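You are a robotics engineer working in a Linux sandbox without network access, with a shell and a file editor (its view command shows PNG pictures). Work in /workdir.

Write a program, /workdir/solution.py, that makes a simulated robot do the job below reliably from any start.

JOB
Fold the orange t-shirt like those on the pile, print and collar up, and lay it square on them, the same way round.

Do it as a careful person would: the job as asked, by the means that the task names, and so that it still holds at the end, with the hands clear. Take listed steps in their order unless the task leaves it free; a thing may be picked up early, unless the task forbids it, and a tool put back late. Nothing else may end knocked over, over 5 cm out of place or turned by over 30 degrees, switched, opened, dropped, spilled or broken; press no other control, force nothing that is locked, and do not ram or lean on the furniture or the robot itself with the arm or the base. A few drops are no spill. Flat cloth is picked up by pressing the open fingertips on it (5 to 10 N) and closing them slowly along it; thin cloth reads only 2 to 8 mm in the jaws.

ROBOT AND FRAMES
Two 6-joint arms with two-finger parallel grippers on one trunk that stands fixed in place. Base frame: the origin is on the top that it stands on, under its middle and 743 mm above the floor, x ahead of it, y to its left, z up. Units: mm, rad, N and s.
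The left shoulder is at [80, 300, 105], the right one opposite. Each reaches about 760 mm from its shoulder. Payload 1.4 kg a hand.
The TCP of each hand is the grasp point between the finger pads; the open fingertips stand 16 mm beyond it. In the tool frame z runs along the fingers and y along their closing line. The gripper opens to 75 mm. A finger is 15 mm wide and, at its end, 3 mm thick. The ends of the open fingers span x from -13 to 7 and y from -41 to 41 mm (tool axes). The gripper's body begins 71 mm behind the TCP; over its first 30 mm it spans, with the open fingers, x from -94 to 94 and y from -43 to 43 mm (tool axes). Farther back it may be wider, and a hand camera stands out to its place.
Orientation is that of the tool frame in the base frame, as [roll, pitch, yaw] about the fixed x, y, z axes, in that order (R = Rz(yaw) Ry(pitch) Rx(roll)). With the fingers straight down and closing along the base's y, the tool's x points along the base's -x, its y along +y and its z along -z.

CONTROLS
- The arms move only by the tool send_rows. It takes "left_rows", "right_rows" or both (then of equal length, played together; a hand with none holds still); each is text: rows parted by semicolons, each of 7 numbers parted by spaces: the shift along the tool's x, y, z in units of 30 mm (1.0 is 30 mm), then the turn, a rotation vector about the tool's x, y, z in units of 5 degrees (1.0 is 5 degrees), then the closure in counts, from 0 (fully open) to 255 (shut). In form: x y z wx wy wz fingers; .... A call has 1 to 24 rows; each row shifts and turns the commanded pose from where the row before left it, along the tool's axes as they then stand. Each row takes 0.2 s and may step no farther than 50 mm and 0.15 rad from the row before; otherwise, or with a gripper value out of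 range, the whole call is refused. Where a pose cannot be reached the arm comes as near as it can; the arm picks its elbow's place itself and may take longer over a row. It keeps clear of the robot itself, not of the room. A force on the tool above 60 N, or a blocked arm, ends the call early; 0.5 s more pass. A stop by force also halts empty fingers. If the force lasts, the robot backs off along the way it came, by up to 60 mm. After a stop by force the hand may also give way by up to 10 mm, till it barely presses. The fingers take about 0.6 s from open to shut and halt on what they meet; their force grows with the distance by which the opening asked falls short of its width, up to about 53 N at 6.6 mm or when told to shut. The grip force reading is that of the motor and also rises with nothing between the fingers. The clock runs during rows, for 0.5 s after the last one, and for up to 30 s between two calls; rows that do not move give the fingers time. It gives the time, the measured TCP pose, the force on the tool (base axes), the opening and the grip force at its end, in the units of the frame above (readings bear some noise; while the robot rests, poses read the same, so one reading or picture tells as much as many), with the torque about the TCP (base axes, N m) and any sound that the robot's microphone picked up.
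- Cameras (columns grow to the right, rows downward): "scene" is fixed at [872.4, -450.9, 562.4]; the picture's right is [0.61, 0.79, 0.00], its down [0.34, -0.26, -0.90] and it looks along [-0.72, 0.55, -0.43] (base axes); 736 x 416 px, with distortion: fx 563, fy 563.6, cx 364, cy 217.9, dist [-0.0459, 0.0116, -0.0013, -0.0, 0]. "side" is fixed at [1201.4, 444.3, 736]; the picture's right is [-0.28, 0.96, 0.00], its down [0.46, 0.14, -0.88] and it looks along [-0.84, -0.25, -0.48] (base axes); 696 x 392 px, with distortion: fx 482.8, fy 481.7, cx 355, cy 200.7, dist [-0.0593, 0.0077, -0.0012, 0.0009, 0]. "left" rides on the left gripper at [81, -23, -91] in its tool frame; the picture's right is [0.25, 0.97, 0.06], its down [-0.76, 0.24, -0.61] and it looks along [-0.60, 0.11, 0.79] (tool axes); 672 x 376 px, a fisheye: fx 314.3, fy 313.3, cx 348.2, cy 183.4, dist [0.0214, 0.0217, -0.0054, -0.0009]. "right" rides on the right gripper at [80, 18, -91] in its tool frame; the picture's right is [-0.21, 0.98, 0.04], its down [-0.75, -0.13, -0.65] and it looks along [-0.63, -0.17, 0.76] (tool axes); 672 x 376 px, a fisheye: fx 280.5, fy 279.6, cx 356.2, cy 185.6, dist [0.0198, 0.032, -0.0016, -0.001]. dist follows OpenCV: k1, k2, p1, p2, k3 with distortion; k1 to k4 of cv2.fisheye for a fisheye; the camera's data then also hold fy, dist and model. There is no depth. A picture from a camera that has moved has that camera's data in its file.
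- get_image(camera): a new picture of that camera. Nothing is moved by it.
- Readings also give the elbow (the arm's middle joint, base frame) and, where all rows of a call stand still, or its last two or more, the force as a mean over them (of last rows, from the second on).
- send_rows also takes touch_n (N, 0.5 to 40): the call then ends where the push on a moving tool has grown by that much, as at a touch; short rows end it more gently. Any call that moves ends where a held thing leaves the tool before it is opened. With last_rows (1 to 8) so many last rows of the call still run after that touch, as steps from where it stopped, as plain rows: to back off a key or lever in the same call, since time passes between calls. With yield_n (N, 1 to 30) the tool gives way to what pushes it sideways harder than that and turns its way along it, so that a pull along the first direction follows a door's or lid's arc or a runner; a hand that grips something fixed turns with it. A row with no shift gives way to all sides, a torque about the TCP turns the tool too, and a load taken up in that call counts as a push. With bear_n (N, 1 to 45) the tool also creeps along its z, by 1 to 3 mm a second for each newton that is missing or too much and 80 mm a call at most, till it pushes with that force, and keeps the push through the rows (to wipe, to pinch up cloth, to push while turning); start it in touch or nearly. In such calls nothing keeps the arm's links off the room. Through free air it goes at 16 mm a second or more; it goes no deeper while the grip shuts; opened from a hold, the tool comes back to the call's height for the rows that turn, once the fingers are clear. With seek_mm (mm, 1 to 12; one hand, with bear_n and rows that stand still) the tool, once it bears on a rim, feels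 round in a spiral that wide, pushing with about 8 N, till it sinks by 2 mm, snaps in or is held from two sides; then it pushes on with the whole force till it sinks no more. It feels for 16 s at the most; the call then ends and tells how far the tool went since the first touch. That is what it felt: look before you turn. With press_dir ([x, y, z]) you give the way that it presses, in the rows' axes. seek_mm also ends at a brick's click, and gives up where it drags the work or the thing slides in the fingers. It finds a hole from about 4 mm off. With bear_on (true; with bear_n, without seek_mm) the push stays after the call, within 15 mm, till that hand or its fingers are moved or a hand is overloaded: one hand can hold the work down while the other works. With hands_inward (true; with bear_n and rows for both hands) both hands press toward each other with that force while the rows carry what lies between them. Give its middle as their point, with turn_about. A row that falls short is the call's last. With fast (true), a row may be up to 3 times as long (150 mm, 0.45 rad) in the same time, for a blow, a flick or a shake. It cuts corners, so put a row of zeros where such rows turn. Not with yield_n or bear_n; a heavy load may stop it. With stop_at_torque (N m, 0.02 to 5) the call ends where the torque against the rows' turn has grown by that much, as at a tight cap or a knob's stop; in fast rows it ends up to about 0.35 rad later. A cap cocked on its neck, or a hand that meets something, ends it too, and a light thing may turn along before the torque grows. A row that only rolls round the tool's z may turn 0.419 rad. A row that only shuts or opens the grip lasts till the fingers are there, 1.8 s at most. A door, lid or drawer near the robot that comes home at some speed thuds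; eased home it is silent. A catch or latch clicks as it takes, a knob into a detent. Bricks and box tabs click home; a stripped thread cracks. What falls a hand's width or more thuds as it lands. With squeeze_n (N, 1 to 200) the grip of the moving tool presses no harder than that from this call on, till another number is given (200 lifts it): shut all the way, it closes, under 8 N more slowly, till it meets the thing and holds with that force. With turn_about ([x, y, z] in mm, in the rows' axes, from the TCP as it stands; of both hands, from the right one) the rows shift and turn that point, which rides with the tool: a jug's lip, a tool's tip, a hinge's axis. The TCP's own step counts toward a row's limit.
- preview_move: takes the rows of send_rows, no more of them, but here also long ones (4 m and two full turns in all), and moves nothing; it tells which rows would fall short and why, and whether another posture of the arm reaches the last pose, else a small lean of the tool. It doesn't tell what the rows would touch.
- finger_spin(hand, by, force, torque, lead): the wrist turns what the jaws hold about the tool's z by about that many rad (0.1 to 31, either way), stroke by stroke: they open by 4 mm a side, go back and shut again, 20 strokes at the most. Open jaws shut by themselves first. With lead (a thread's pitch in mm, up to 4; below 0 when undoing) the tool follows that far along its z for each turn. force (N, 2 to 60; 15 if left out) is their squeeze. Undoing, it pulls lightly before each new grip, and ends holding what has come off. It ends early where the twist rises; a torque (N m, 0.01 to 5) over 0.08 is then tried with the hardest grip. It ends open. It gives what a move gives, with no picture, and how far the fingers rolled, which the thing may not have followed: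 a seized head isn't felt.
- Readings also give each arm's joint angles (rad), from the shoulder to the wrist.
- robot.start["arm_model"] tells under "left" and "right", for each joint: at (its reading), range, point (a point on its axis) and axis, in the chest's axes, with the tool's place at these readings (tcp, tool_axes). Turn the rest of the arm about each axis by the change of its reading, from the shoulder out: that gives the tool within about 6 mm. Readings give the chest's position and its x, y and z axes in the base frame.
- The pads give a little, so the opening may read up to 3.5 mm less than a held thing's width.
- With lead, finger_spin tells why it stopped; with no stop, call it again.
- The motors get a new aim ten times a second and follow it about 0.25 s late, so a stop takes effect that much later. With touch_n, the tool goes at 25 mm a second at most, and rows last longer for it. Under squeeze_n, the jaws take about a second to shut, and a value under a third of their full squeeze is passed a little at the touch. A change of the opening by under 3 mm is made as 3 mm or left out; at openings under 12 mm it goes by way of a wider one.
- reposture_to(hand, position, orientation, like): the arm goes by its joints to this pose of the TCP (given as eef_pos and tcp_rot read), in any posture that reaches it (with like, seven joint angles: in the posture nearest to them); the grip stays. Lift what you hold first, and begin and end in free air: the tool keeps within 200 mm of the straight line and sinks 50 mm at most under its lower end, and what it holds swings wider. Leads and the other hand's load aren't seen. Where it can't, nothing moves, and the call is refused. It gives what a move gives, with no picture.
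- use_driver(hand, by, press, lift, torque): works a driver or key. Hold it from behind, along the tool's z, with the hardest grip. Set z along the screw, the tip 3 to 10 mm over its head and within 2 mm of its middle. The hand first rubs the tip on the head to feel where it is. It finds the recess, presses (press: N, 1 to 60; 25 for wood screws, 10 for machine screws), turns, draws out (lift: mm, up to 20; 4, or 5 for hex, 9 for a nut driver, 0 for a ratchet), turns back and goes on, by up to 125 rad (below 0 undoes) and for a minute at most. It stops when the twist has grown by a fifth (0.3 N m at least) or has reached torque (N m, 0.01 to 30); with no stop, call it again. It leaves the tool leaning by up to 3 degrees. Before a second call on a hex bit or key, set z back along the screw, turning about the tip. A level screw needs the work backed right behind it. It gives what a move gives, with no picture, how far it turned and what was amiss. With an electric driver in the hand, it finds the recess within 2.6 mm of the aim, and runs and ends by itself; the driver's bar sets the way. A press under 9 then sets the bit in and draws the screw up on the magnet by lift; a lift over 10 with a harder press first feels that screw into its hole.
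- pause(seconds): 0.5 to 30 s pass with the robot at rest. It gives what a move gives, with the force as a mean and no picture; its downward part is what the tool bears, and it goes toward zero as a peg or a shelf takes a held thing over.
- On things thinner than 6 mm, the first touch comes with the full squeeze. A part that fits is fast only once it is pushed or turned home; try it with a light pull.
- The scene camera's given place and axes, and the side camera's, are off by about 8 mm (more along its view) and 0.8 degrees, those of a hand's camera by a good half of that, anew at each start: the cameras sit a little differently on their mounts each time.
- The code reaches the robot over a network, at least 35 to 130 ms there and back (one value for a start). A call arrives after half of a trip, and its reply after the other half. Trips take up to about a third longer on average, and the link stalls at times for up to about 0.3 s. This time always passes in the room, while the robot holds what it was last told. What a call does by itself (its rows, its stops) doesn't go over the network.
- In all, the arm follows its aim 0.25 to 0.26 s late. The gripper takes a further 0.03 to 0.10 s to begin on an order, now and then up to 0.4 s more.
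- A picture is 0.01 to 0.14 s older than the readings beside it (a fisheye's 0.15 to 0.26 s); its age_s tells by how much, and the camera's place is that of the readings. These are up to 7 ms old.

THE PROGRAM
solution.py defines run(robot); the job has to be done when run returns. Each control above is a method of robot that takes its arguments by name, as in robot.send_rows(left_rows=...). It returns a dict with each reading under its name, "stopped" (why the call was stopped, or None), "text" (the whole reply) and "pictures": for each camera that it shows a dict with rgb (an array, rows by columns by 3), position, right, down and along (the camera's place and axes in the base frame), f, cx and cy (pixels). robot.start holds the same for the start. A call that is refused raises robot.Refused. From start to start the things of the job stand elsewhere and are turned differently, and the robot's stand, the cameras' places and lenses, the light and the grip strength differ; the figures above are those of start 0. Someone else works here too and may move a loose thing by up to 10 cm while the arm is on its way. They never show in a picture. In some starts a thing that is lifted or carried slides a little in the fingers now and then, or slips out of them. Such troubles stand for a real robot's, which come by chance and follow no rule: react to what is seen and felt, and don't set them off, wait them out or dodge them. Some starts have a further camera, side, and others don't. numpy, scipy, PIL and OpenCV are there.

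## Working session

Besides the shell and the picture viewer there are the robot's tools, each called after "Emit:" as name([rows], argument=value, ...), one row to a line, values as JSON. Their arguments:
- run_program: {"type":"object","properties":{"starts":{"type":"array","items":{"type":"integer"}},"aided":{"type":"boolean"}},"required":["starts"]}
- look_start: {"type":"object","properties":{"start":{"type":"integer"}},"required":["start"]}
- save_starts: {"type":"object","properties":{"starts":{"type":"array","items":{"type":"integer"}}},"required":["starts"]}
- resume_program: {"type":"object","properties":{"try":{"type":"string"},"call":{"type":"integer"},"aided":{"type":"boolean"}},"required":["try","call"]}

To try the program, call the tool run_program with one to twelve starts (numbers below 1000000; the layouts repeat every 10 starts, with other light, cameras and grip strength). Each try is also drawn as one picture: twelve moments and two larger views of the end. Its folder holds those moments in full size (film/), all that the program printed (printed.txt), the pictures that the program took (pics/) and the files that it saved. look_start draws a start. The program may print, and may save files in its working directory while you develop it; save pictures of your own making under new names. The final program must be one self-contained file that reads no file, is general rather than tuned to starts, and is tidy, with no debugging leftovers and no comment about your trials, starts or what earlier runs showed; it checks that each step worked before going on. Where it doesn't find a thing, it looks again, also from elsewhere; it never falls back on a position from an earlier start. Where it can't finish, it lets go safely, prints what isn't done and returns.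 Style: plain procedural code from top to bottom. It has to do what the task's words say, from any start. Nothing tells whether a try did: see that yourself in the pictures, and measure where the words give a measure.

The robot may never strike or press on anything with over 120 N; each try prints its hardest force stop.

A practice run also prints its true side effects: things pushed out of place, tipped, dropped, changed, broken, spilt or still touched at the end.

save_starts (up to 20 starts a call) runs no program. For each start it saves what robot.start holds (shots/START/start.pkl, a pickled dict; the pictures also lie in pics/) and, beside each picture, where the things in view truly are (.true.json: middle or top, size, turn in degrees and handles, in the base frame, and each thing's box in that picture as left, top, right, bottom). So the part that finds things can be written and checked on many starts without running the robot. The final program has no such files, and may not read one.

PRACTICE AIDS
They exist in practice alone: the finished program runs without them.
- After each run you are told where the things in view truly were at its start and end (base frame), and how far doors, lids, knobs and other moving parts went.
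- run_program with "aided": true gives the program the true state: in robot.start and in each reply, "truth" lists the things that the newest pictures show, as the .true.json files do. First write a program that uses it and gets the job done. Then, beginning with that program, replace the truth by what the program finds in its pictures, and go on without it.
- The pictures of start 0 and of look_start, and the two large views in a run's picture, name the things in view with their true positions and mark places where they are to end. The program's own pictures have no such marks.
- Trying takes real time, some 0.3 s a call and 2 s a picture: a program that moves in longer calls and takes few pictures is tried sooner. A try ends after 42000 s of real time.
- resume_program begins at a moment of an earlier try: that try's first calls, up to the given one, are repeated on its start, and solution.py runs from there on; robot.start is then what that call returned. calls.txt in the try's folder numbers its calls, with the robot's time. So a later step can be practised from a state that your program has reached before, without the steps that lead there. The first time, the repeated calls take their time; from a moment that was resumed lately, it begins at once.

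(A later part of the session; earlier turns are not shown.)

```bash
cd /workdir && cat src/c_move.py src/d_find.py
```

```text
# ---------------------------------------------------------------- moving the arms

PARKED = np.array([0.0, 0.0, 1.65, 1.35, 0.0, 0.0])
TRAVEL_HEIGHT = 115.0


def settle(rig, hand):
    """Makes the arm's command agree with where it stands, so that rows start from a known pose."""
    reply = rig["reply"]
    rig["joints"][hand] = read_joints(reply, hand)
    rig["unsettled"].discard(hand)
    try:
        rig["reply"] = rig["robot"].reposture_to(hand=hand, position=list(reply[hand + "_eef_pos"]), orientation=list(reply[hand + "_tcp_rot"]))
    except rig["robot"].Refused:
        print("The %s arm goes on from its readings." % hand)


def rows_text(hand, q, way):
    """Rows that lead the tool from the motor angles q through the (motor angles, opening) entries of a way."""
    p, R = forward(hand, q)
    rows = []
    for q, opening in way:
        p1, R1 = forward(hand, q)
        step = [*(R.T @ (p1 - p) / 30), *(np.degrees(turn_of(R.T @ R1)) / 5)]
        rows.append(" ".join("%.5f" % v for v in step) + " %d" % round(np.clip(255 * (1 - opening / 75), 0, 255)))
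        p, R = p1, R1
    return ";".join(rows)


def stride(hand, a, b):
    """The length of the move from the motor angles a to b, in full rows, by its quickest part."""
    poses = [forward(hand, a + t * (b - a)) for t in np.linspace(0, 1, 7)]
    return 6 * max(max(np.linalg.norm(p1 - p) / 50, np.linalg.norm(turn_of(R.T @ R1)) / 0.15) for (p, R), (p1, R1) in zip(poses, poses[1:]))


def follow(rig, ways, pace=0.9):
    """Plays ways of equal length on one or both hands. Tells whether they ran to their end."""
    for hand in [hand for hand in ways if hand in rig["unsettled"] and rig["reply"][hand + "_eef_pos"][2] > 70]:
        settle(rig, hand)
    fine = {hand: [(rig["joints"][hand], rig["opening"][hand])] for hand in ways}
    for entries in zip(*ways.values()):
        count = int(max(stride(hand, fine[hand][-1][0], q) for hand, (q, _) in zip(ways, entries)) / pace) + 1
        for hand, (q, opening) in zip(ways, entries):
            last = fine[hand][-1][0]
            fine[hand] += [(last + (q - last) * (k + 1) / count, opening) for k in range(count)]
    for first in range(1, len(next(iter(fine.values()))), 24):
        parts = {hand: way[first:first + 24] for hand, way in fine.items()}
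        rows = {hand + "_rows": rows_text(hand, rig["joints"][hand], part) for hand, part in parts.items()}
        rig["reply"] = reply = rig["robot"].send_rows(**rows, **({"fast": True} if pace > 1 else {}))
        short = dict(re.findall(r"(left|right) hand out of reach[^:]*: row (\d+)", reply["text"]))
        for hand, part in parts.items():
            rig["joints"][hand], rig["opening"][hand] = part[min([len(part), *map(int, short.values())]) - 1]
            if reply["stopped"] or hand in short:
                rig["joints"][hand] = read_joints(reply, hand)
        if reply["stopped"] or short:
            rig["unsettled"].update(ways)
            return False
    return True


def within_reach(rig, ways):
    """Whether the robot would let the arms take these motor angles, one after the other."""
    rows = {}
    for hand, way in ways.items():
        q = rig["joints"][hand]
        rows[hand + "_rows"] = rows_text(hand, q, [(q, 40.0) for q in [*np.linspace(q, way[0], 9)[1:-1], *way]])
    try:
        text = rig["robot"].preview_move(**rows)["text"]
    except rig["robot"].Refused:
        return True
    return all(int(row) < 8 for listed in re.findall(r"fall short: row ([\d, ]+)", text) for row in listed.split(","))


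def narrowness(joints, ways):
    """A cost for ways that lead from these motor angles close by other parts of the robot."""
    passed = dict(joints)
    for hand, way in ways.items():
        stops = [joints[hand]] + [q for q, _ in way]
        passed[hand] = np.vstack([np.linspace(a, b, 8)[1:] for a, b in zip(stops, stops[1:])])
    return ((np.minimum(clearance(passed) - 35, 0) / 15) ** 4).sum()


def lifted_way(rig, hand, start, goal, opening):
    """A way between motor angles on which the fingertips stay over what stands on the table."""
    ends = [tip_pose(rig, hand, q)[0] for q in (start, goal)]
    way = []
    for t in (0.12, 0.35, 0.65, 0.9):
        q = start + t * (goal - start)
        tip, R = tip_pose(rig, hand, q)
        floor = min([rig["table"] + TRAVEL_HEIGHT] + [end[2] + np.linalg.norm((tip - end)[:2]) for end in ends])
        way.append((q if tip[2] >= floor else joints_for(rig, hand, np.r_[tip[:2], floor], R, q), opening))
    return way + [(goal, opening)]


def routes(rig, goals, openings):
    """Ways to the goals for both hands together, in turn, or by way of parking: their costs, and the ways of each stage."""
    singles = [{hand: q} for hand, q in goals.items()]
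    parking = [{hand: parked(rig, hand)} for hand in HANDS]
    rolling = [{hand: np.r_[parked(rig, hand)[:5], q[5]] for hand, q in goals.items()}]
    for before, after in itertools.product(([], parking + rolling, parking[::-1] + rolling), ([goals], singles, singles[::-1])):
        joints, cost, stages = dict(rig["joints"]), 0.0, []
        for stage in before + after:
            stages.append({hand: lifted_way(rig, hand, joints[hand], q, openings.get(hand, 0.0)) for hand, q in stage.items()})
            cost += 2 + narrowness(joints, stages[-1])
            joints.update(stage)
        yield cost, stages
        if cost < 2 * len(stages) + 2:
            return


def travel(rig, goals, openings=None):
    """Moves empty hands through free air. Where the robot stops them, they draw back and try another way. Tells whether they arrive."""
    for attempt in range(3):
        choices = sorted(routes(rig, goals, openings or {}), key=lambda route: route[0] - 3 * attempt * len(route[1]))
        if all(follow(rig, ways, pace=2.0) for ways in choices[0][1]):
            return True
        step_apart(rig)
    return False


def apart(joints):
    """Motor angles near the given ones, with the hands no lower, at which the arms stand clearer of each other and of the mast."""
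    nudges = np.array([[bearing, *lift, 0, 0, 0] for bearing in (0, -0.18, 0.18) for lift in ((0, 0), (-0.12, -0.03), (0, -0.2))])
    steps = dict(zip(HANDS, np.broadcast_arrays(nudges[:, None], nudges[None])))
    half, whole = ({hand: np.clip(q + share * steps[hand].reshape(-1, 6), Q_LOW, Q_HIGH) for hand, q in joints.items()} for share in (0.4, 1))
    effort = sum(np.abs(step).sum(-1).ravel() for step in steps.values())
    best = (np.minimum(clearance(half), 45) + np.minimum(clearance(whole), 55) - 15 * effort).argmax()
    return {hand: q[best] for hand, q in whole.items()}


def step_apart(rig):
    return follow(rig, {hand: [(q, rig["opening"][hand])] for hand, q in apart(rig["joints"]).items()})


def room_gap(rig, balls):
    """How far the balls stay inside the part of the room that is known to be free of walls."""
    return -(balls[..., :2] @ rig["room"][:, :2].T + rig["room"][:, 2] + balls[..., 3:]).max((-1, -2))


def rolling_gap(rig, hand, q):
    """The same for the arm and all that its camera sweeps when the hand rolls."""
    balls = arm_balls(hand, q)
    return room_gap(rig, np.r_[balls, [[*balls[HAND.start, :3], 140]]])


def parked(rig, hand):
    """The arm drawn in, and turned away from a wall if there may be one."""
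    for bearing in np.linspace(0, -0.5 * np.sign(BASE[hand][1]), 11):
        q = np.r_[bearing, PARKED[1:5], rig["joints"][hand][5]]
        if rolling_gap(rig, hand, q) > 0:
            break
    return q


def view_joints(rig, hand, target, eye, roll):
    """Motor angles that bring the hand's camera near the place `eye`, with the target in the part that the fingers leave free."""
    others = np.r_[MAST_BALLS, arm_balls(OTHER[hand], parked(rig, OTHER[hand]))]

    def misses(q):
        place, axes = camera_pose(rig, hand, q)
        ray = unit(axes.T @ (target - place))
        balls = arm_balls(hand, q)
        room = min(gap(balls, others) - 40, gap(balls[HAND], balls[UPPER_ARM]) - 30, rolling_gap(rig, hand, q),
                   (balls[HAND, 2] - balls[HAND, 3]).min() - TRAVEL_HEIGHT)
        return np.r_[(place - eye) / [200, 200, 70], 2 * ray[0], 4 * (ray[1] + 0.32), 2 * (q[5] - roll), min(room, 0) / 5]

    low = np.maximum(Q_LOW + 0.05, [-9, 0, 0.6, -9, -9, -9])
    guess = np.clip([angle_of(eye[:2] - BASE[hand]) / 2, 0.3, 1.2, 1.3, 0, roll], low + 0.01, Q_HIGH - 0.06)
    return least_squares(misses, guess, bounds=(low, Q_HIGH - 0.03), max_nfev=25, ftol=1e-3).x


def look(rig, hand, target, eye, roll):
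    """A view of the target by this hand's camera, with the other arm parked."""
    goals = {hand: view_joints(rig, hand, np.asarray(target, float), np.asarray(eye, float), roll), OTHER[hand]: parked(rig, OTHER[hand])}
    if not travel(rig, goals):
        raise Unfinished("the %s arm is blocked" % hand)
    rig["reply"] = rig["robot"].pause(seconds=0.5)
    return take_view(rig, hand)


def make_rig(robot):
    reply = robot.start
    fixed = {camera: np.array(picture["position"][:2]) for camera, picture in reply.get("pictures", {}).items() if camera not in HANDS}
    joints = {hand: read_joints(reply, hand) for hand in HANDS}
    return {"robot": robot, "reply": reply, "first": dict(joints), "joints": joints, "unsettled": set(HANDS), "fixed": fixed,
            "opening": {hand: reply[hand + "_gripper_width"] for hand in HANDS}, "mount": {}, "orange": {}, "table": -5.0, "failed": [],
            "flaws": {**{hand: np.zeros(45) for hand in HANDS}, **{camera: np.zeros(6) for camera in fixed}}}


# ---------------------------------------------------------------- finding the table, the shirt and the pile

PLAN = make_grid([350, 0], 900, 5.0)
OWN = make_grid([0, 0], 290, 2.0)
BOARD_RIM = 18.0

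# Half the outline of a shirt, from the hem to the neck: along its length and across it, from the middle of its body.
HALF_SHIRT = np.array([[-200, 151], [30, 152], [17, 187], [102, 240], [149, 160], [190, 62], [201, 51], [191, 28], [188, 1]], float)
SHIRT = np.r_[HALF_SHIRT, HALF_SHIRT[::-1] * [1, -1]]


def spot(thing, local):
    """Base-frame places of points given along and across a thing."""
    ahead = heading(thing["angle"])
    return thing["centre"] + thing["scale"] * np.asarray(local, float) @ [ahead, left_of(ahead)]


def local_of(thing, xy):
    ahead = heading(thing["angle"])
    return (np.asarray(xy) - thing["centre"]) @ np.column_stack([ahead, left_of(ahead)]) / thing["scale"]


def pose_of(thing):
    return np.r_[thing["centre"], thing["angle"]]


def moved(thing, pose):
    return {**thing, "centre": pose[:2], "angle": pose[2]}


def with_maps(thing, chart):
    """The thing with maps of its cloth and of its height in its own frame."""
    cloth, height = (sample(chart["grid"], chart[name], spot(thing, OWN["xy"])) for name in ("cloth", "height"))
    return {**thing, "chart": chart, "cloth": cloth > 0.5, "height": height}


def edge_from(thing, local, toward):
    """Where the cloth ends, going from a point of the thing in a direction; all in the thing's own frame."""
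    ray = np.asarray(local, float) + np.arange(0, 260.0)[:, None] * unit(toward)
    outside = sample(OWN, thing["cloth"], ray) < 0.5
    return ray[outside.argmax() if outside.any() else -1]


def along_outline(corners, step):
    return np.vstack([np.linspace(a, b, int(np.linalg.norm(b - a) / step) + 1, endpoint=False) for a, b in zip(corners, np.roll(corners, -1, 0))])


def filled(grid, corners):
    cells = ((corners - grid["corner"]) / grid["step"])[:, ::-1]
    return cv2.fillPoly(np.zeros(grid["xy"].shape[:2], np.uint8), [cells.round().astype(np.int32)], 1) > 0


def depth_in(mask, step):
    """How far each cell lies inside the mask; below zero outside it."""
    return step * np.where(mask, ndimage.distance_transform_edt(mask) - 0.5, 0.5 - ndimage.distance_transform_edt(~mask))


def joined_to(mask, seeds):
    labels = ndimage.label(mask)[0]
    return mask & np.isin(labels, labels[seeds & mask])


def steep_part(rig, view):
    return np.linalg.norm(PLAN["xy"] - view["place"][:2], axis=2) < 2.4 * (view["place"][2] - rig["table"])


def table_seen(rig, view):
    """The cells of the plan in which the view shows bare table top. Its colour is taken from around the cloth."""
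    steep = steep_part(rig, view)
    cloth = morph((from_above(view, "cloth", PLAN, rig["table"]) > 0.5) & steep, cv2.MORPH_OPEN, 9)
    bare = (from_above(view, "bare", PLAN, rig["table"]) > 0.99) & steep
    redness, yellowness, brightness = tones(from_above(view, "rgb", PLAN, rig["table"]))
    greenness = yellowness - redness
    ring = morph(cloth, cv2.MORPH_DILATE, 12) & bare & (greenness > 0.12)
    if ring.sum() < 200:
        return np.zeros_like(bare)
    red, yellow, bright, green = (np.median(layer[ring]) for layer in (redness, yellowness, brightness, greenness))
    table = bare & (redness < red + 0.1) & (yellowness > yellow - 0.2) & (greenness > 0.55 * green) & (np.abs(brightness - bright) < 0.5)
    return joined_to(morph(table, cv2.MORPH_OPEN, 1), ring)


def draw_plan(rig, views, known=False):
    """Notes where the views show table, cloth and other things, and from that the part of the room that has no walls.

    known: the cells that were free table before.
    """
    table = np.any([table_seen(rig, view) for view in views], 0)
    cloth, bare = (sum(from_above(view, layer, PLAN, rig["table"]) * steep_part(rig, view) for view in views) for layer in ("cloth", "bare"))
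    rig["top"] = (known | table) & ~morph((bare > 1.9) & (cloth < 0.1) & ~table, cv2.MORPH_OPEN, 3)
    rig["cloth"] = cloth > 0.5 + bare
    balls = np.vstack([arm_balls(hand, q) for hand, q in rig["first"].items()])
    rims = balls[:, None, :2] + (balls[:, None, 3:] + 25) * heading(np.arange(16) * np.pi / 8).T
    inner = morph(morph(rig["top"] | morph(rig["cloth"], cv2.MORPH_OPEN, 12), cv2.MORPH_CLOSE, 8), cv2.MORPH_ERODE, 6)
    cameras = [view["place"][:2] for view in views]
    rig["room"] = ConvexHull(np.vstack([*rims, PLAN["xy"][inner], cameras, *rig["fixed"].values()])).equations


def widest_patch(mask):
    """The middle of the widest patch in a mask of the plan, and half its width."""
    depth = depth_in(mask, PLAN["step"])
    deepest = joined_to(depth > depth.max() - 15, depth == depth.max())
    return PLAN["xy"][deepest].mean(0).astype(float), depth.max()


def nearer_hand(xy):
    return min(HANDS, key=lambda hand: np.linalg.norm(xy - BASE[hand]))


def look_around(rig, hand, centre, stands, z=0.0):
    """Views of a place. A stand gives the aim's and the camera's offsets (outward, sideways), the camera's height and the roll."""
    sign = 1.0 if rig["joints"][hand][5] + 0.001 * BASE[hand][1] > 0 else -1.0
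    out = unit(centre - BASE[hand])
    axes = np.array([out, sign * left_of(out)])
    return [look(rig, hand, [*(centre + np.array(aim) @ axes), z], [*(centre + np.array(eye) @ axes), height], sign * roll)
            for aim, eye, height, roll in stands]


WIDE_STANDS = [((0, 90), (0, 70), 450, 1.9), ((0, -90), (0, -90), 450, 1.9)]
VARIED_STANDS = [((40, 50), (60, 120), 260, 1.2), ((60, 0), (-40, 0), 240, 0.0), ((-60, 0), (-120, 0), 240, -0.3),
                 ((0, -50), (0, -120), 260, -1.2), ((0, -70), (0, -60), 420, -1.9), ((0, 90), (0, 80), 420, -1.9)]
NEAR_STANDS = [((0, 0), (-30, 95), 340, 1.9), ((0, 0), (-110, 0), 330, 1.9), ((0, 0), (10, -85), 340, 1.9)]


def survey(rig):
    """Finds the cloth, and calibrates both arms on its weave. Returns the views that were taken, and the cloth's middle."""
    start = rig["robot"].start
    views = [make_view({**rig, "reply": start}, camera, picture) for camera, picture in start["pictures"].items()]
    draw_plan(rig, views)
    searches = [np.array(xy, float) for xy in ((330, 80), (330, -80), (380, 330), (380, -330))]
    for attempt in range(7):
        centre, radius = widest_patch(rig["cloth"])
        if radius < (110 if attempt else 50):
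            centre = searches[attempt % len(searches)]
        views += look_around(rig, nearer_hand(centre), centre, WIDE_STANDS)
        draw_plan(rig, views)
        centre, radius = widest_patch(rig["cloth"])
        if radius < 110:
            continue
        near = nearer_hand(centre)
        views = look_around(rig, OTHER[near], centre, WIDE_STANDS + VARIED_STANDS)
        views += look_around(rig, near, centre, WIDE_STANDS + VARIED_STANDS)
        views += [take_view(rig, camera) for camera in rig["fixed"]]
        grid = make_grid(centre, 190, 1.4)
        marks = [weave_marks(rig, view, grid, CLOTH_TOP) for view in views]
        richest = np.argsort([-len(m["xy"]) for m in marks])[:2]
        pairs = {(min(i, j), max(i, j)) for i in range(len(views)) for j in (*richest, 0, 8, max(i - 1, 0)) if i != j}
        ties = [link for i, j in sorted(pairs) for link in tie(marks[i], marks[j], CLOTH_TOP, 1.5, 110)]
        if len(ties) >= 15:
            calibrate(rig, ties)
            if np.percentile([link["miss"] for link in ties], 90) < 1.3 and max(np.abs(v["play"] / PLAY_SPREAD).max() for v in views) < 4:
                draw_plan(rig, views)
                return views, widest_patch(rig["cloth"])[0]
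        for flaws in rig["flaws"].values():
            flaws[:] = 0
        views = views[-4:]
    raise Unfinished("no shirt was found lying open on the table")


def fresh_map(rig, views, centre, half, height, top):
    """A map of cloth that is about `height` high, with the views first brought into agreement on it."""
    grid = make_grid(centre, min(half, 200), 1.3)
    marks = [weave_marks(rig, view, grid, height) for view in views]
    ties = [link for a, b in itertools.combinations(marks, 2) for link in tie(a, b, height, min(2 * height - 8, 40), 30)]
    if ties:
        calibrate(rig, ties, play_only=True)
    return cloth_map(rig, views, centre, half, top)


def fit_outline(grid, depth, outline_of, x, extra=lambda x: []):
    """The values x, near the given ones, for which the points outline_of(x) lie best on the edge of a mask; and the misfit."""
    def misses(step):
        return np.r_[sample(grid, depth, outline_of(x + step - 100), -60), extra(x + step - 100)]

    for softness in (25, 4):
        fit = least_squares(misses, np.full(len(x), 100.0), loss="cauchy", f_scale=softness, diff_step=0.005, max_nfev=30)
        x = x + fit.x - 100
    return x, fit.cost


def fit_shirt(chart, sides, near=None):
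    """Lays the outline of a shirt, folded in to about `sides` (right, left), on the map. near: the shirt as it was last known."""
    grid = chart["grid"]
    rim = along_outline(SHIRT, 6)
    rim = rim[(rim[:, 1] > sides[0] + 15) & (rim[:, 1] < sides[1] - 15)]
    creases = np.array([[v, side] for side in sides if abs(side) < 150 for v in range(-180, 170, 20)]).reshape(-1, 2)
    depth = depth_in(chart["cloth"], grid["step"])
    middle = grid["xy"][joined_to(depth > 0.6 * depth.max(), depth == depth.max())].mean(0)

    def posed(x):
        return {"centre": x[:2], "angle": x[2] / 200, "scale": near["scale"] if near else 1 + x[3] / 200}

    def points(x):
        wider = np.sign(creases[:, 1]) * (x[3] + x[4] * creases[:, 0] / 200)
        return spot(posed(x), np.r_[rim, creases + np.outer(wider, [0, 1])])

    angles = near["angle"] + np.array([-0.5, 0, 0.5]) if near else np.arange(12) * np.pi / 6
    fits = [fit_outline(grid, depth, points, np.r_[middle, 200 * a, 0, 0], lambda x: 0.2 * x[3:]) for a in angles]
    shirt = posed(min(fits, key=lambda fit: fit[1])[0])
    outline = np.c_[SHIRT[:, 0], np.clip(SHIRT[:, 1], *sides)]
    inside = filled(grid, spot(shirt, outline))
    cloth = joined_to(ndimage.binary_fill_holes(morph(chart["cloth"], cv2.MORPH_OPEN, 2)), inside)
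    return with_maps({**shirt, "sides": list(sides), "outline": outline, "covered": cloth[inside].mean()}, {**chart, "cloth": cloth})


def packet_outline(length, width):
    half = np.array([[-length / 2, width / 2], [length / 2 - 20, width / 2], [length / 2 - 6, 64], [length / 2, 50], [length / 2 - 7, 28], [length / 2 - 8, 1]])
    return np.r_[half, half[::-1] * [1, -1]]


def fit_packet(chart, lowest):
    """The folded shirt in the map that rises over `lowest`, or None. Its collar lies at the end that the print leaves free."""
    grid, red = chart["grid"], chart["rgb"][..., 0]
    cloth = ndimage.binary_fill_holes(morph(chart["cloth"], cv2.MORPH_CLOSE, 4))
    depth = depth_in(ndimage.binary_fill_holes(morph(cloth & (chart["height"] > lowest), cv2.MORPH_CLOSE, 12)), grid["step"])
    if depth.max() < 45:
        return None
    core = joined_to(depth > 30, depth == depth.max())
    body = cloth & (depth_in(core, grid["step"]) > -75) & ~morph(cloth & (chart["height"] < lowest), cv2.MORPH_OPEN, 6)
    body = joined_to(morph(body, cv2.MORPH_OPEN, 3), core)
    depth = depth_in(body, grid["step"])
    ink = grid["xy"][(red < 0.76 * np.median(red[core])) & (depth > 15)]
    corners = len(packet_outline(1, 1))
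    blend = np.array([np.eye(corners)[k] * t + np.eye(corners)[k - 1] * (1 - t) for k in range(corners)
                      for t in (np.linspace(0.15, 0.85, 16) if k in (0, 1, corners - 1) else [0.5])])

    def posed(x):
        return {"centre": x[:2], "angle": x[2] / 100, "scale": 1.0, "size": x[3:], "outline": packet_outline(*x[3:])}

    def print_area(x):
        along, across = local_of(posed(x), ink).T
        return np.where((along < x[3] / 2 - 78) & (np.abs(across) < 62), 1, -2).sum() * grid["step"] ** 2

    fits = [fit_outline(grid, depth, lambda x: spot(posed(x), blend @ posed(x)["outline"]), np.r_[grid["xy"][core].mean(0), 100 * a, 195, 165])
            for a in np.arange(8) * np.pi / 4]
    x = min(fits, key=lambda fit: fit[1] - print_area(fit[0]))[0]
    beyond = (np.abs(local_of(posed(x), grid["xy"][body])) - x[3:] / 2).max()
    top, peak = np.percentile(chart["height"][core], [50, 95])
    return with_maps({**posed(x), "top": top, "peak": peak, "beyond": beyond, "print": print_area(x)}, {**chart, "cloth": body})


def pile_part(rig, grid, margin):
    """The cells of a grid that the pile covers, with a margin."""
    return (np.abs(local_of(rig["pile"], grid["xy"])) < rig["pile"]["size"] / 2 + margin).all(2)


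def note_free(rig, thing):
    """Notes how far each place lies inside the part of the table that holds nothing but this thing."""
    under = sample(OWN, thing["cloth"], local_of(thing, PLAN["xy"])) > 0.5
    rig["free"] = depth_in(morph(rig["top"] | under, cv2.MORPH_CLOSE, 4) & ~pile_part(rig, PLAN, BOARD_RIM), PLAN["step"])


def see_folded(rig, centre, height, lowest):
    """The folded shirt that lies about there and about so high, or None. The camera follows it if it lies aside."""
    for _ in range(3):
        views = look_around(rig, nearer_hand(centre), centre, NEAR_STANDS, height)
        chart = fresh_map(rig, views, centre, 190, height, height + 45)
        if lowest < 10:
            chart["cloth"] &= ~pile_part(rig, chart["grid"], 8)
            draw_plan(rig, views, rig["top"])
        packet = fit_packet(chart, lowest)
        if packet is None or np.linalg.norm(packet["centre"] - centre) < 45:
            break
        centre = packet["centre"]
    return packet


def find_pile(rig, views, shirt):
    """Notes the pile of folded shirts, which is looked for in these views first, and then all round the shirt."""
    aside = np.abs(local_of(shirt, PLAN["xy"]) / (np.abs(shirt["outline"]).max(0) - [0, 60])).max(2) > 1
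    aside &= ~morph(filled(PLAN, spot(shirt, shirt["outline"])), cv2.MORPH_DILATE, 4)
    for search in (None, (600, 300), (600, -300), (480, 560), (480, -560), (650, 0)):
        if search:
            views = look_around(rig, nearer_hand(search), np.array(search, float), WIDE_STANDS)
        cloth, bare = (sum(from_above(view, layer, PLAN, rig["table"] + 45) for view in views) for layer in ("cloth", "bare"))
        centre, radius = widest_patch(morph(cloth > 0.5 + bare, cv2.MORPH_CLOSE, 4) & aside & (np.linalg.norm(PLAN["xy"], axis=2) < 950))
        pile = see_folded(rig, centre, 48, 28) if radius > 35 else None
        if pile and pile["print"] > 1500 and 130 < pile["size"][1] < pile["size"][0] < 240:
            rig["pile"] = pile
            return
    raise Unfinished("the pile of folded shirts was not found")


def see_shirt(rig, shirt):
    """The shirt as it lies now, near where it was thought to be."""
    for _ in range(3):
        views = [view for hand in HANDS for view in look_around(rig, hand, shirt["centre"], WIDE_STANDS)]
        folds = sum(abs(side) < 150 for side in shirt["sides"])
        chart = fresh_map(rig, views, shirt["centre"], 300, 8 + 5 * folds, 55)
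        chart["cloth"] &= ~pile_part(rig, chart["grid"], 8)
        before, shirt = shirt["centre"], fit_shirt(chart, shirt["sides"], shirt)
        if np.linalg.norm(shirt["centre"] - before) < 50:
            break
    draw_plan(rig, views, rig["top"])
    note_free(rig, shirt)
    return shirt


def see_packet(rig, packet):
    """The folded shirt as it lies on the table now, near where it was thought to be."""
    packet = see_folded(rig, packet["centre"], 30, 3) or see_folded(rig, packet["centre"] + [-40, 0], 30, 3)
    if packet is None:
        raise Unfinished("the folded shirt was lost from sight")
    note_free(rig, packet)
    return packet


def find_things(rig):
    """Finds the table, the pile and the shirt. Returns the shirt."""
    views, centre = survey(rig)
    high = [view for view in views if view["camera"] in HANDS and view["place"][2] > 350]
    shirt = fit_shirt(cloth_map(rig, high[:2] + high[-2:], centre, 300, 40), (-300, 300))
    find_pile(rig, views, shirt)
    return see_shirt(rig, shirt)
```

```bash
cd /workdir && cat src/e_grip.py src/f_fold.py
```

```text
# ---------------------------------------------------------------- gripping and leading cloth

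PRESS = 7.0
SLIDE_PRESS = 3.5
BITE = 24.0
OBSTACLE_HEIGHT = 72.0
COURSE = 13


def tool_axes(closing, lean=0.0):
    """Fingers down and closing along this heading, then leaned about the closing line."""
    return turn(np.multiply.outer(closing, UP)) @ [[0, 1, 0], [1, 0, 0], [0, 0, -1]] @ turn(np.multiply.outer(lean, AXES[1]))


def pinch_axes(out, twists, twist_cost=1.0):
    """The tool axes that can pinch an edge which faces the heading `out`, and their costs."""
    flip, twist, lean = np.array(list(itertools.product((0, np.pi), twists, np.linspace(-0.8, 0.8, 9)))).T
    return tool_axes(out + flip + twist, lean), twist_cost * twist ** 2 + 0.7 * lean ** 2 + 12 * np.maximum(np.abs(lean) - 0.45, 0) ** 2


def make_grip(tips, opening, axes, turns=0.0, out=(0, 0), shares=((1.0, 0.0),)):
    """A grip: the fingertips' course with the hand's turn at each place, and the heading of the edge that is pinched.

    axes gives the tool axes to choose from, with their costs; shares gives parts of the turns that will do, with theirs.
    """
    return {"tips": np.array(tips), "turns": np.zeros_like(tips) + turns, "opening": opening, "axes": axes, "out": np.array(out),
            "shares": shares, "thickness": 1.1}


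def check_points(grip):
    """A few places and turns of a grip: with the fingers still open, along its course, and over its end."""
    picks = np.r_[0, np.linspace(0, len(grip["tips"]) - 1, 7).round(), -1].astype(int)
    tips = grip["tips"][picks]
    tips[0, :2] += 0.5 * grip["opening"] * grip["out"]
    tips[-1, 2] += 50
    return tips, grip["turns"][picks]


def obstacle_gap(rig, balls):
    """How far the balls stay from all that may stand on the table."""
    beside, over = sample(PLAN, rig["free"], balls[..., :2], -50), balls[..., 2] - rig["table"] - OBSTACLE_HEIGHT
    return (np.where((beside > 0) & (over > 0), np.hypot(beside, over), np.maximum(beside, over)) - balls[..., 3]).min(-1)


def tightest(rig, balls):
    """An arm's least gap to the robot itself, the table, and things on it."""
    low = (balls[..., WRIST_AND_PALM, 2] - balls[..., WRIST_AND_PALM, 3]).min(-1) - rig["table"]
    return np.minimum.reduce([own_gap(balls) - 10, 2 * low + 10, obstacle_gap(rig, balls[..., FROM_WRIST, :])])


def crowding(rig, balls):
    """A cost for an arm that comes close to anything, or to where walls may be."""
    return (np.minimum(tightest(rig, balls) - 18, 0) / 12) ** 2 + (np.minimum(room_gap(rig, balls), 0) / 200) ** 2


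def hand_choices(rig, hand, grip, count):
    """The best ways in which this hand can make a grip: costs, the grip with tool axes R and its turns, balls at the check points."""
    (axes, costs), (shares, more) = grip["axes"], np.array(grip["shares"]).T
    tips, turns = check_points(grip)
    for failed in (plan[hand] for plan in rig["failed"] if hand in plan):
        nearness = np.exp(-np.sum((failed["tips"][0] - grip["tips"][0]) ** 2) / 70 ** 2)
        costs = costs + 12 * nearness * np.maximum((axes * failed["R"]).sum((1, 2)) - 2.8, 0)
    q = inverse(hand, tips, turn(shares[:, None, None] * turns) @ axes[:, None, None]).reshape(-1, len(tips), 6)
    costs = np.add.outer(costs, more).ravel() + (overreach(q[:, :2], 0.05).max(1) / 0.06) ** 2 + 8 * (overreach(q[:, :-1]) ** 2).sum(1)
    best = np.argsort(costs)[:3 * count]
    balls = arm_balls(hand, nearest_possible(hand, q[best])).astype(np.float32)
    costs = costs[best] + crowding(rig, balls).sum(1)
    order = np.argsort(costs)[:count]
    grips = [{**grip, "R": axes[k // len(shares)], "turns": shares[k % len(shares)] * grip["turns"]} for k in best[order]]
    return costs[order], grips, balls[order, :, UPPER_ARM.stop:]


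def plan_grips(rig, grips, count=16):
    """Ways to share one or two grips among the hands, the cheapest first: (cost, each hand's grip)."""
    plans = []
    for order in itertools.permutations(HANDS, len(grips)):
        if grips[0].get("hand", order[0]) != order[0]:
            continue
        costs, choices, balls = zip(*(hand_choices(rig, hand, grip, count) for hand, grip in zip(order, grips)))
        total = costs[0]
        if len(grips) == 2:
            total = np.add.outer(*costs) + (np.minimum(gap(balls[0][:, None], balls[1][None]).min(-1) - 35, 0) / 12) ** 2
        for picks in np.ndindex(total.shape):
            plans.append((total[picks], {hand: choice[k] for hand, choice, k in zip(order, choices, picks)}))
    return sorted(plans, key=lambda plan: plan[0])


def course_joints(rig, hand, grip, tips, turns, q=None, level=0.0):
    way = []
    for tip, G in zip(tips, turn(turns)):
        q = joints_for(rig, hand, tip, G @ grip["R"], q, level)
        way.append(q)
    return np.array(way)


def choose(rig, plans, limit):
    """The cheapest of the plans that the robot can follow, or None if all of those cost more than the limit."""
    for cost, plan in [plans[k] for k in (0, 1, 2, 3, 5, 7, 11, 16, 24, 36, 54, 80, 120) if k < len(plans) and plans[k][0] < limit]:
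        ways = {hand: course_joints(rig, hand, grip, *check_points(grip)) for hand, grip in plan.items()}
        balls = [arm_balls(hand, way) for hand, way in ways.items()]
        if min(tightest(rig, b).min() for b in balls) > 0 and (len(balls) == 1 or gap(*balls).min() > 12) and within_reach(rig, ways):
            return plan
    return None


def approach(rig, goals, openings):
    """Brings hands to the given motor angles, two of them from apart. A hand without a goal is parked."""
    first = apart({hand: goals.get(hand, parked(rig, hand)) for hand in HANDS})
    return travel(rig, first, openings) and follow(rig, {hand: [(q, openings[hand])] for hand, q in goals.items()})


def pressing(hand, q, force):
    """The motor angles that make the soft joints press the fingertips down with this force."""
    places, frames = link_frames(hand, q)
    tip = places[5] + frames[5] @ (TCP + TIP)
    torques = np.cross(np.einsum("jab,jb->ja", frames, AXES), tip - places) @ (-force * UP)
    return np.clip(q + torques / STIFFNESS, Q_LOW - 0.02, Q_HIGH + 0.02)


def pinch_joints(rig, hand, grip, opening, height):
    """Motor angles at which the inner finger stands over the grip's place, whatever the opening, and the lower one so high."""
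    R = grip["R"]
    span = R[:, 1] * np.sign(R[:2, 1] @ grip["out"]) * max(opening - 5, 0)
    return joints_for(rig, hand, grip["tips"][0] + np.r_[span[:2], abs(span[2])] / 2 + height * UP, R, level=300)


def touch_down(rig, plan, force):
    """Brings the open fingertips down on their places. Returns how much higher than reckoned each hand met them, or None."""
    openings = {hand: grip["opening"] for hand, grip in plan.items()}
    stops = [(height, 0) for height in (75, 45, 20, 6)] + [(-1, 0.3), (-2, 0.7), (-3, 1.0)]
    ways = {hand: [(pressing(hand, pinch_joints(rig, hand, grip, grip["opening"], height), share * force), grip["opening"]) for height, share in stops]
            for hand, grip in plan.items()}
    if not approach(rig, {hand: way[0][0] for hand, way in ways.items()}, openings) or not follow(rig, ways):
        return None
    return {hand: tip_pose(rig, hand, read_joints(rig["reply"], hand))[0][2] - grip["tips"][0, 2] for hand, grip in plan.items()}


def pinch(rig, plan):
    """Presses the open fingertips down astride the edges, and sweeps the outer fingers in. Tells whether all hands hold cloth."""
    felt = touch_down(rig, plan, PRESS)
    if not felt:
        return False
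    shares = [*np.linspace(1, 0, int(max(grip["opening"] for grip in plan.values()) / 5) + 1), 0]
    ways = {hand: [(pressing(hand, pinch_joints(rig, hand, grip, share * grip["opening"], felt[hand]), PRESS + 0.1 * (k % 2)), share * grip["opening"])
                   for k, share in enumerate(shares)] for hand, grip in plan.items()}
    return follow(rig, ways) and holding(rig, plan)


def holding(rig, plan):
    """Whether the fingers of all hands stand as far apart as the cloth that they should hold is thick."""
    return all(rig["reply"][hand + "_gripper_width"] > grip["thickness"] for hand, grip in plan.items())


def lead(rig, plan, part):
    """Leads the gripped cloth along a part of its course. Tells whether it is still held."""
    ways = {hand: [(q, 0.0) for q in course_joints(rig, hand, grip, grip["tips"][part], grip["turns"][part], rig["joints"][hand])]
            for hand, grip in plan.items()}
    return follow(rig, ways) and holding(rig, plan)


def let_go(rig, hands, opening=28.0):
    """Opens the fingers and draws them out of the cloth the way they point."""
    ways = {}
    for hand in hands:
        q, ways[hand] = read_joints(rig["reply"], hand), []
        tip, R = tip_pose(rig, hand, q)
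        upper = R[:, 1] * R[2, 1]
        for share, back, lift in ((0.5, 0.2, 0), (1, 0.5, 0), (1, 3, 0), (1, 14, 0), (1, 28, 4), (1, 36, 30), (1, 36, 60)):
            q = joints_for(rig, hand, tip + upper * share * opening / 2 - back * R[:, 2] + lift * UP, R, q)
            ways[hand].append((q, share * opening))
    follow(rig, ways)
    step_apart(rig)


def slide_grip(rig, thing, at, goal, opening):
    """A press on a point of a thing that is then slid to another place and angle."""
    poses = np.linspace(pose_of(thing), pose_of(goal), COURSE)
    tips = [np.r_[spot(moved(thing, pose), at), rig["table"] + 2] for pose in poses]
    return make_grip(tips, opening, pinch_axes(0, np.arange(8) * np.pi / 8, 0.0), np.outer(poses[:, 2] - thing["angle"], UP))


def progress(rig, plan):
    """The place of their course at which the hands stand."""
    poses = {hand: tip_pose(rig, hand, read_joints(rig["reply"], hand)) for hand in plan}
    return sum(np.linalg.norm(grip["tips"] - poses[hand][0], axis=1) + 30 * np.linalg.norm(turn(grip["turns"]) @ grip["R"] - poses[hand][1], axis=(1, 2))
               for hand, grip in plan.items()).argmin()


def slide(rig, plan):
    """Presses open fingertips lightly on the cloth and slides it along. Returns the part of the way that they went."""
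    felt, share = touch_down(rig, plan, SLIDE_PRESS), 0.0
    if felt:
        ways = {hand: course_joints(rig, hand, grip, grip["tips"] + felt[hand] * UP, grip["turns"], level=300) for hand, grip in plan.items()}
        ways = {hand: [(pressing(hand, q, SLIDE_PRESS), plan[hand]["opening"]) for q in way] for hand, way in ways.items()}
        share = 1.0 if follow(rig, ways, pace=0.6) else progress(rig, plan) / (COURSE - 1)
    if share < 1:
        rig["failed"].append(plan)
    rise(rig, plan)
    return share


def rise(rig, hands):
    """Lifts the hands straight up from where they are."""
    ways = {}
    for hand in hands:
        q = read_joints(rig["reply"], hand)
        tip, R = tip_pose(rig, hand, q)
        ways[hand] = [(joints_for(rig, hand, tip + height * UP, R, q), rig["opening"][hand]) for height in (0, 6, 30, 60)]
    follow(rig, ways)
    step_apart(rig)


# ---------------------------------------------------------------- making room for a step

def footing(rig, outline, poses):
    """Costs for an outline that lies beyond the free table at these poses (x, y, angle)."""
    ahead = np.moveaxis(heading(poses[..., 2, None]), 0, -1)
    xy = poses[..., None, :2] + outline[:, :1] * ahead + outline[:, 1:] * ahead[..., ::-1] * [-1, 1]
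    return ((np.minimum(sample(PLAN, rig["free"], xy, -50) - 10, 0) / 25) ** 2).sum(-1)


def best_place(rig, thing, grips_at):
    """Where the thing should be slid so that the grips that grips_at gives for it are easy: the cost, and the thing there."""
    outline = along_outline(thing["outline"] * thing["scale"], 45)
    here = pose_of(thing)
    steps = np.stack(np.meshgrid(np.arange(-15, 16), np.arange(-22, 23), np.arange(-18, 19)), -1).reshape(-1, 3)
    moves = steps * [20, 20, np.pi / 18]
    inside = sample(PLAN, rig["free"], here[:2] + moves[:, :2]) > 0.4 * np.ptp(outline[outline[:, 0] < 0, 1])
    steps, moves = steps[inside], moves[inside]
    effort = np.linalg.norm(moves / [700, 700, 2.5], axis=1) + 0.4 * moves.any(1) + footing(rig, outline, here + moves)
    steps, moves, effort = (a[effort < 12] for a in (steps, moves, effort))
    for t in (0.2, 0.4, 0.6, 0.8):
        effort += 0.15 * np.maximum(footing(rig, outline, here + t * moves) - footing(rig, outline, here), 0)
    costs = {}

    def cost_at(k):
        if k not in costs:
            costs[k] = effort[k] + plan_grips(rig, grips_at(moved(thing, here + moves[k])), 8)[0][0]
        return costs[k]

    left, least = effort.copy(), 50.0
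    while len(left) and left.min() < least and len(costs) < 300:
        k = left.argmin()
        least = min(least, cost_at(k))
        left[np.abs(steps - steps[k]).sum(1) <= (2 if costs[k] < 15 else 4)] = np.inf
    for _ in range(3):
        for best in sorted(costs, key=costs.get)[:2]:
            for k in np.flatnonzero((np.abs(steps - steps[best]).sum(1) == 1) & (effort < costs[best])):
                cost_at(k)
    if not costs:
        return np.inf, thing
    best = min(costs, key=costs.get)
    return costs[best], moved(thing, here + moves[best])


def shift(rig, thing, goal):
    """Slides the thing toward a goal, as far as the arms reach in one go. Returns it where it should lie then."""
    here, there = pose_of(thing), pose_of(goal)
    if "sides" in thing:
        across = np.clip(thing["sides"], -135, 135) + [35, -35]
        presses = [[(110, 0), (-110, 0)], [(100, across[0]), (-100, across[1])], [(100, across[1]), (-100, across[0])]]
        presses += [[(20, across[0]), (20, across[1])]] * int(np.ptp(across) > 180)
    else:
        presses = [[(0, 0)]]
    for share, limit in ((1, 4), (0.6, 4), (1, 15), (0.6, 15), (0.35, 60)):
        move = share * (there - here)
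        end = moved(thing, here + move + np.r_[8 * unit(move[:2]), np.clip(move[2] / 3, -0.12, 0.12)])
        plans = [plan for points in presses for plan in plan_grips(rig, [slide_grip(rig, thing, at, end, 90 - 15 * len(points)) for at in points])]
        plan = choose(rig, sorted(plans, key=lambda plan: plan[0]), limit)
        if plan:
            return moved(thing, here + move * slide(rig, plan))
    return thing


def make_room(rig, thing, grips_at, see):
    """Slides the thing till the grips that grips_at gives for it can be made. Returns the thing and the plan of the grips."""
    for attempt in range(7):
        plans = plan_grips(rig, grips_at(thing))
        cost, goal = best_place(rig, thing, grips_at)
        staying = footing(rig, along_outline(thing["outline"] * thing["scale"], 45), pose_of(thing))
        plan = choose(rig, plans, cost - staying + 0.3 + attempt ** 2)
        if plan:
            return thing, plan
        if np.array_equal(pose_of(goal), pose_of(thing)):
            goal = moved(thing, np.r_[thing["centre"] + 25 * heading(2.4 * attempt), thing["angle"]])
        thing = see(rig, shift(rig, thing, goal))
    raise Unfinished("the shirt cannot be brought within reach")


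# ---------------------------------------------------------------- folding

def fold_grip(rig, thing, at, end, landing, opening, arch, leans):
    """A pinch at a point of the thing that is led over in an arc to the point `end`, with the hand leaning ahead more and more."""
    start, end, t = spot(thing, at), spot(thing, end), np.linspace(0, 1, COURSE)
    out = unit(start - end)
    heights = rig["table"] + 1 + arch * np.linalg.norm(start - end) / 2 * np.sin(np.pi * t) + landing * t
    tips = np.c_[(start + end) / 2 + np.outer(np.cos(np.pi * t), start - end) / 2, heights]
    return make_grip(tips, opening, pinch_axes(angle_of(out), (-0.25, 0, 0.25), 8.0), np.outer(t, [*left_of(-out), 0]), out, leans)


def side_grips(rig, shirt, side, bite=BITE):
    """The grips at cuff and hem that fold one side (-1 or 1) of the shirt in to the pile's width, as far as it isn't yet."""
    crease = rig["crease"] / shirt["scale"]
    second = abs(shirt["sides"][side < 0]) < 150
    grips = []
    for along, spare, landing in ((K["cuff"], K["cuffline"], 18 + 10 * second), (-174, K["hemline"], 18)):
        edge = edge_from(shirt, (along, 0), (0, side))
        if side * edge[1] > crease + 30:
            at = edge - [0, side * bite]
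            grips.append(fold_grip(rig, shirt, at, (along, 2 * side * (crease + spare) - at[1]), landing, bite + 20, K["sidearch"], K["sideleans"]))
    return grips


def half_grips(rig, shirt, bite):
    """The grips at the shoulders that lay the collar over to the hem."""
    hem = edge_from(shirt, (-120, 0), (-1, 0))[0]
    grips = []
    for across in (-K["across"], K["across"]):
        at = edge_from(shirt, (120, across), (1, 0)) - [bite, 0]
        end = (hem + SHIRT[:, 0].max() - at[0] + K["short"], across)
        grips.append(fold_grip(rig, shirt, at, end, K["landing"], min(bite + 22, 75), K["arch"], K["leans"]))
    return grips


def fold(rig, plan):
    """Pinches, leads over and lets go. If the cloth slips out early, it is led back. Tells whether it went over."""
    over = pinch(rig, plan)
    if over and not lead(rig, plan, slice(None)):
        reached = progress(rig, plan)
        over = reached > COURSE / 2
        lead(rig, plan, slice(reached, None, 1 if over else -1))
    let_go(rig, plan)
    rig["failed"] = [] if over else rig["failed"] + [plan]
    return over


def fold_side(rig, shirt, side):
    """Folds one side of the shirt in. Returns the shirt as it lies then."""
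    for attempt in range(5):
        shirt, plan = make_room(rig, shirt, lambda placed: side_grips(rig, placed, side, BITE + 4 * attempt), see_shirt)
        if fold(rig, plan):
            shirt["sides"][side > 0] = side * rig["crease"]
        shirt = see_shirt(rig, shirt)
        if not side_grips(rig, shirt, side):
            return shirt
    raise Unfinished("a side of the shirt is not folded in")


def fold_sides(rig, shirt):
    rig["crease"] = rig["pile"]["size"][1] / 2 - 9
    first = min((1, -1), key=lambda side: best_place(rig, shirt, lambda placed: side_grips(rig, placed, side))[0])
    return fold_side(rig, fold_side(rig, shirt, first), -first)


def fold_half(rig, shirt):
    """Lays the shirt's upper half over its lower one, so that print and collar come up. Returns the packet."""
    for attempt in range(5):
        shirt, plan = make_room(rig, shirt, lambda placed: half_grips(rig, placed, K["bite"] + 5 * attempt), see_shirt)
        if fold(rig, plan):
            packet = see_packet(rig, {"centre": spot(shirt, (-100, 0))})
            if packet["print"] > 1000:
                return packet
        shirt = see_shirt(rig, shirt)
    raise Unfinished("the shirt is not folded in half")


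K = dict(cuff=78, cuffline=9, hemline=-8, sidearch=0.7, sideleans=((1, 0), (0.8, 0.5), (0.6, 2.0)), across=56, bite=36, short=5, landing=35, arch=0.8, leans=((0.9, 0), (0.6, 0.15), (0.3, 0.5), (0, 1.5)),
         depth=80, steep=0.3, flat=0.15, deeper=0, pin=4.0, drag=10)
```

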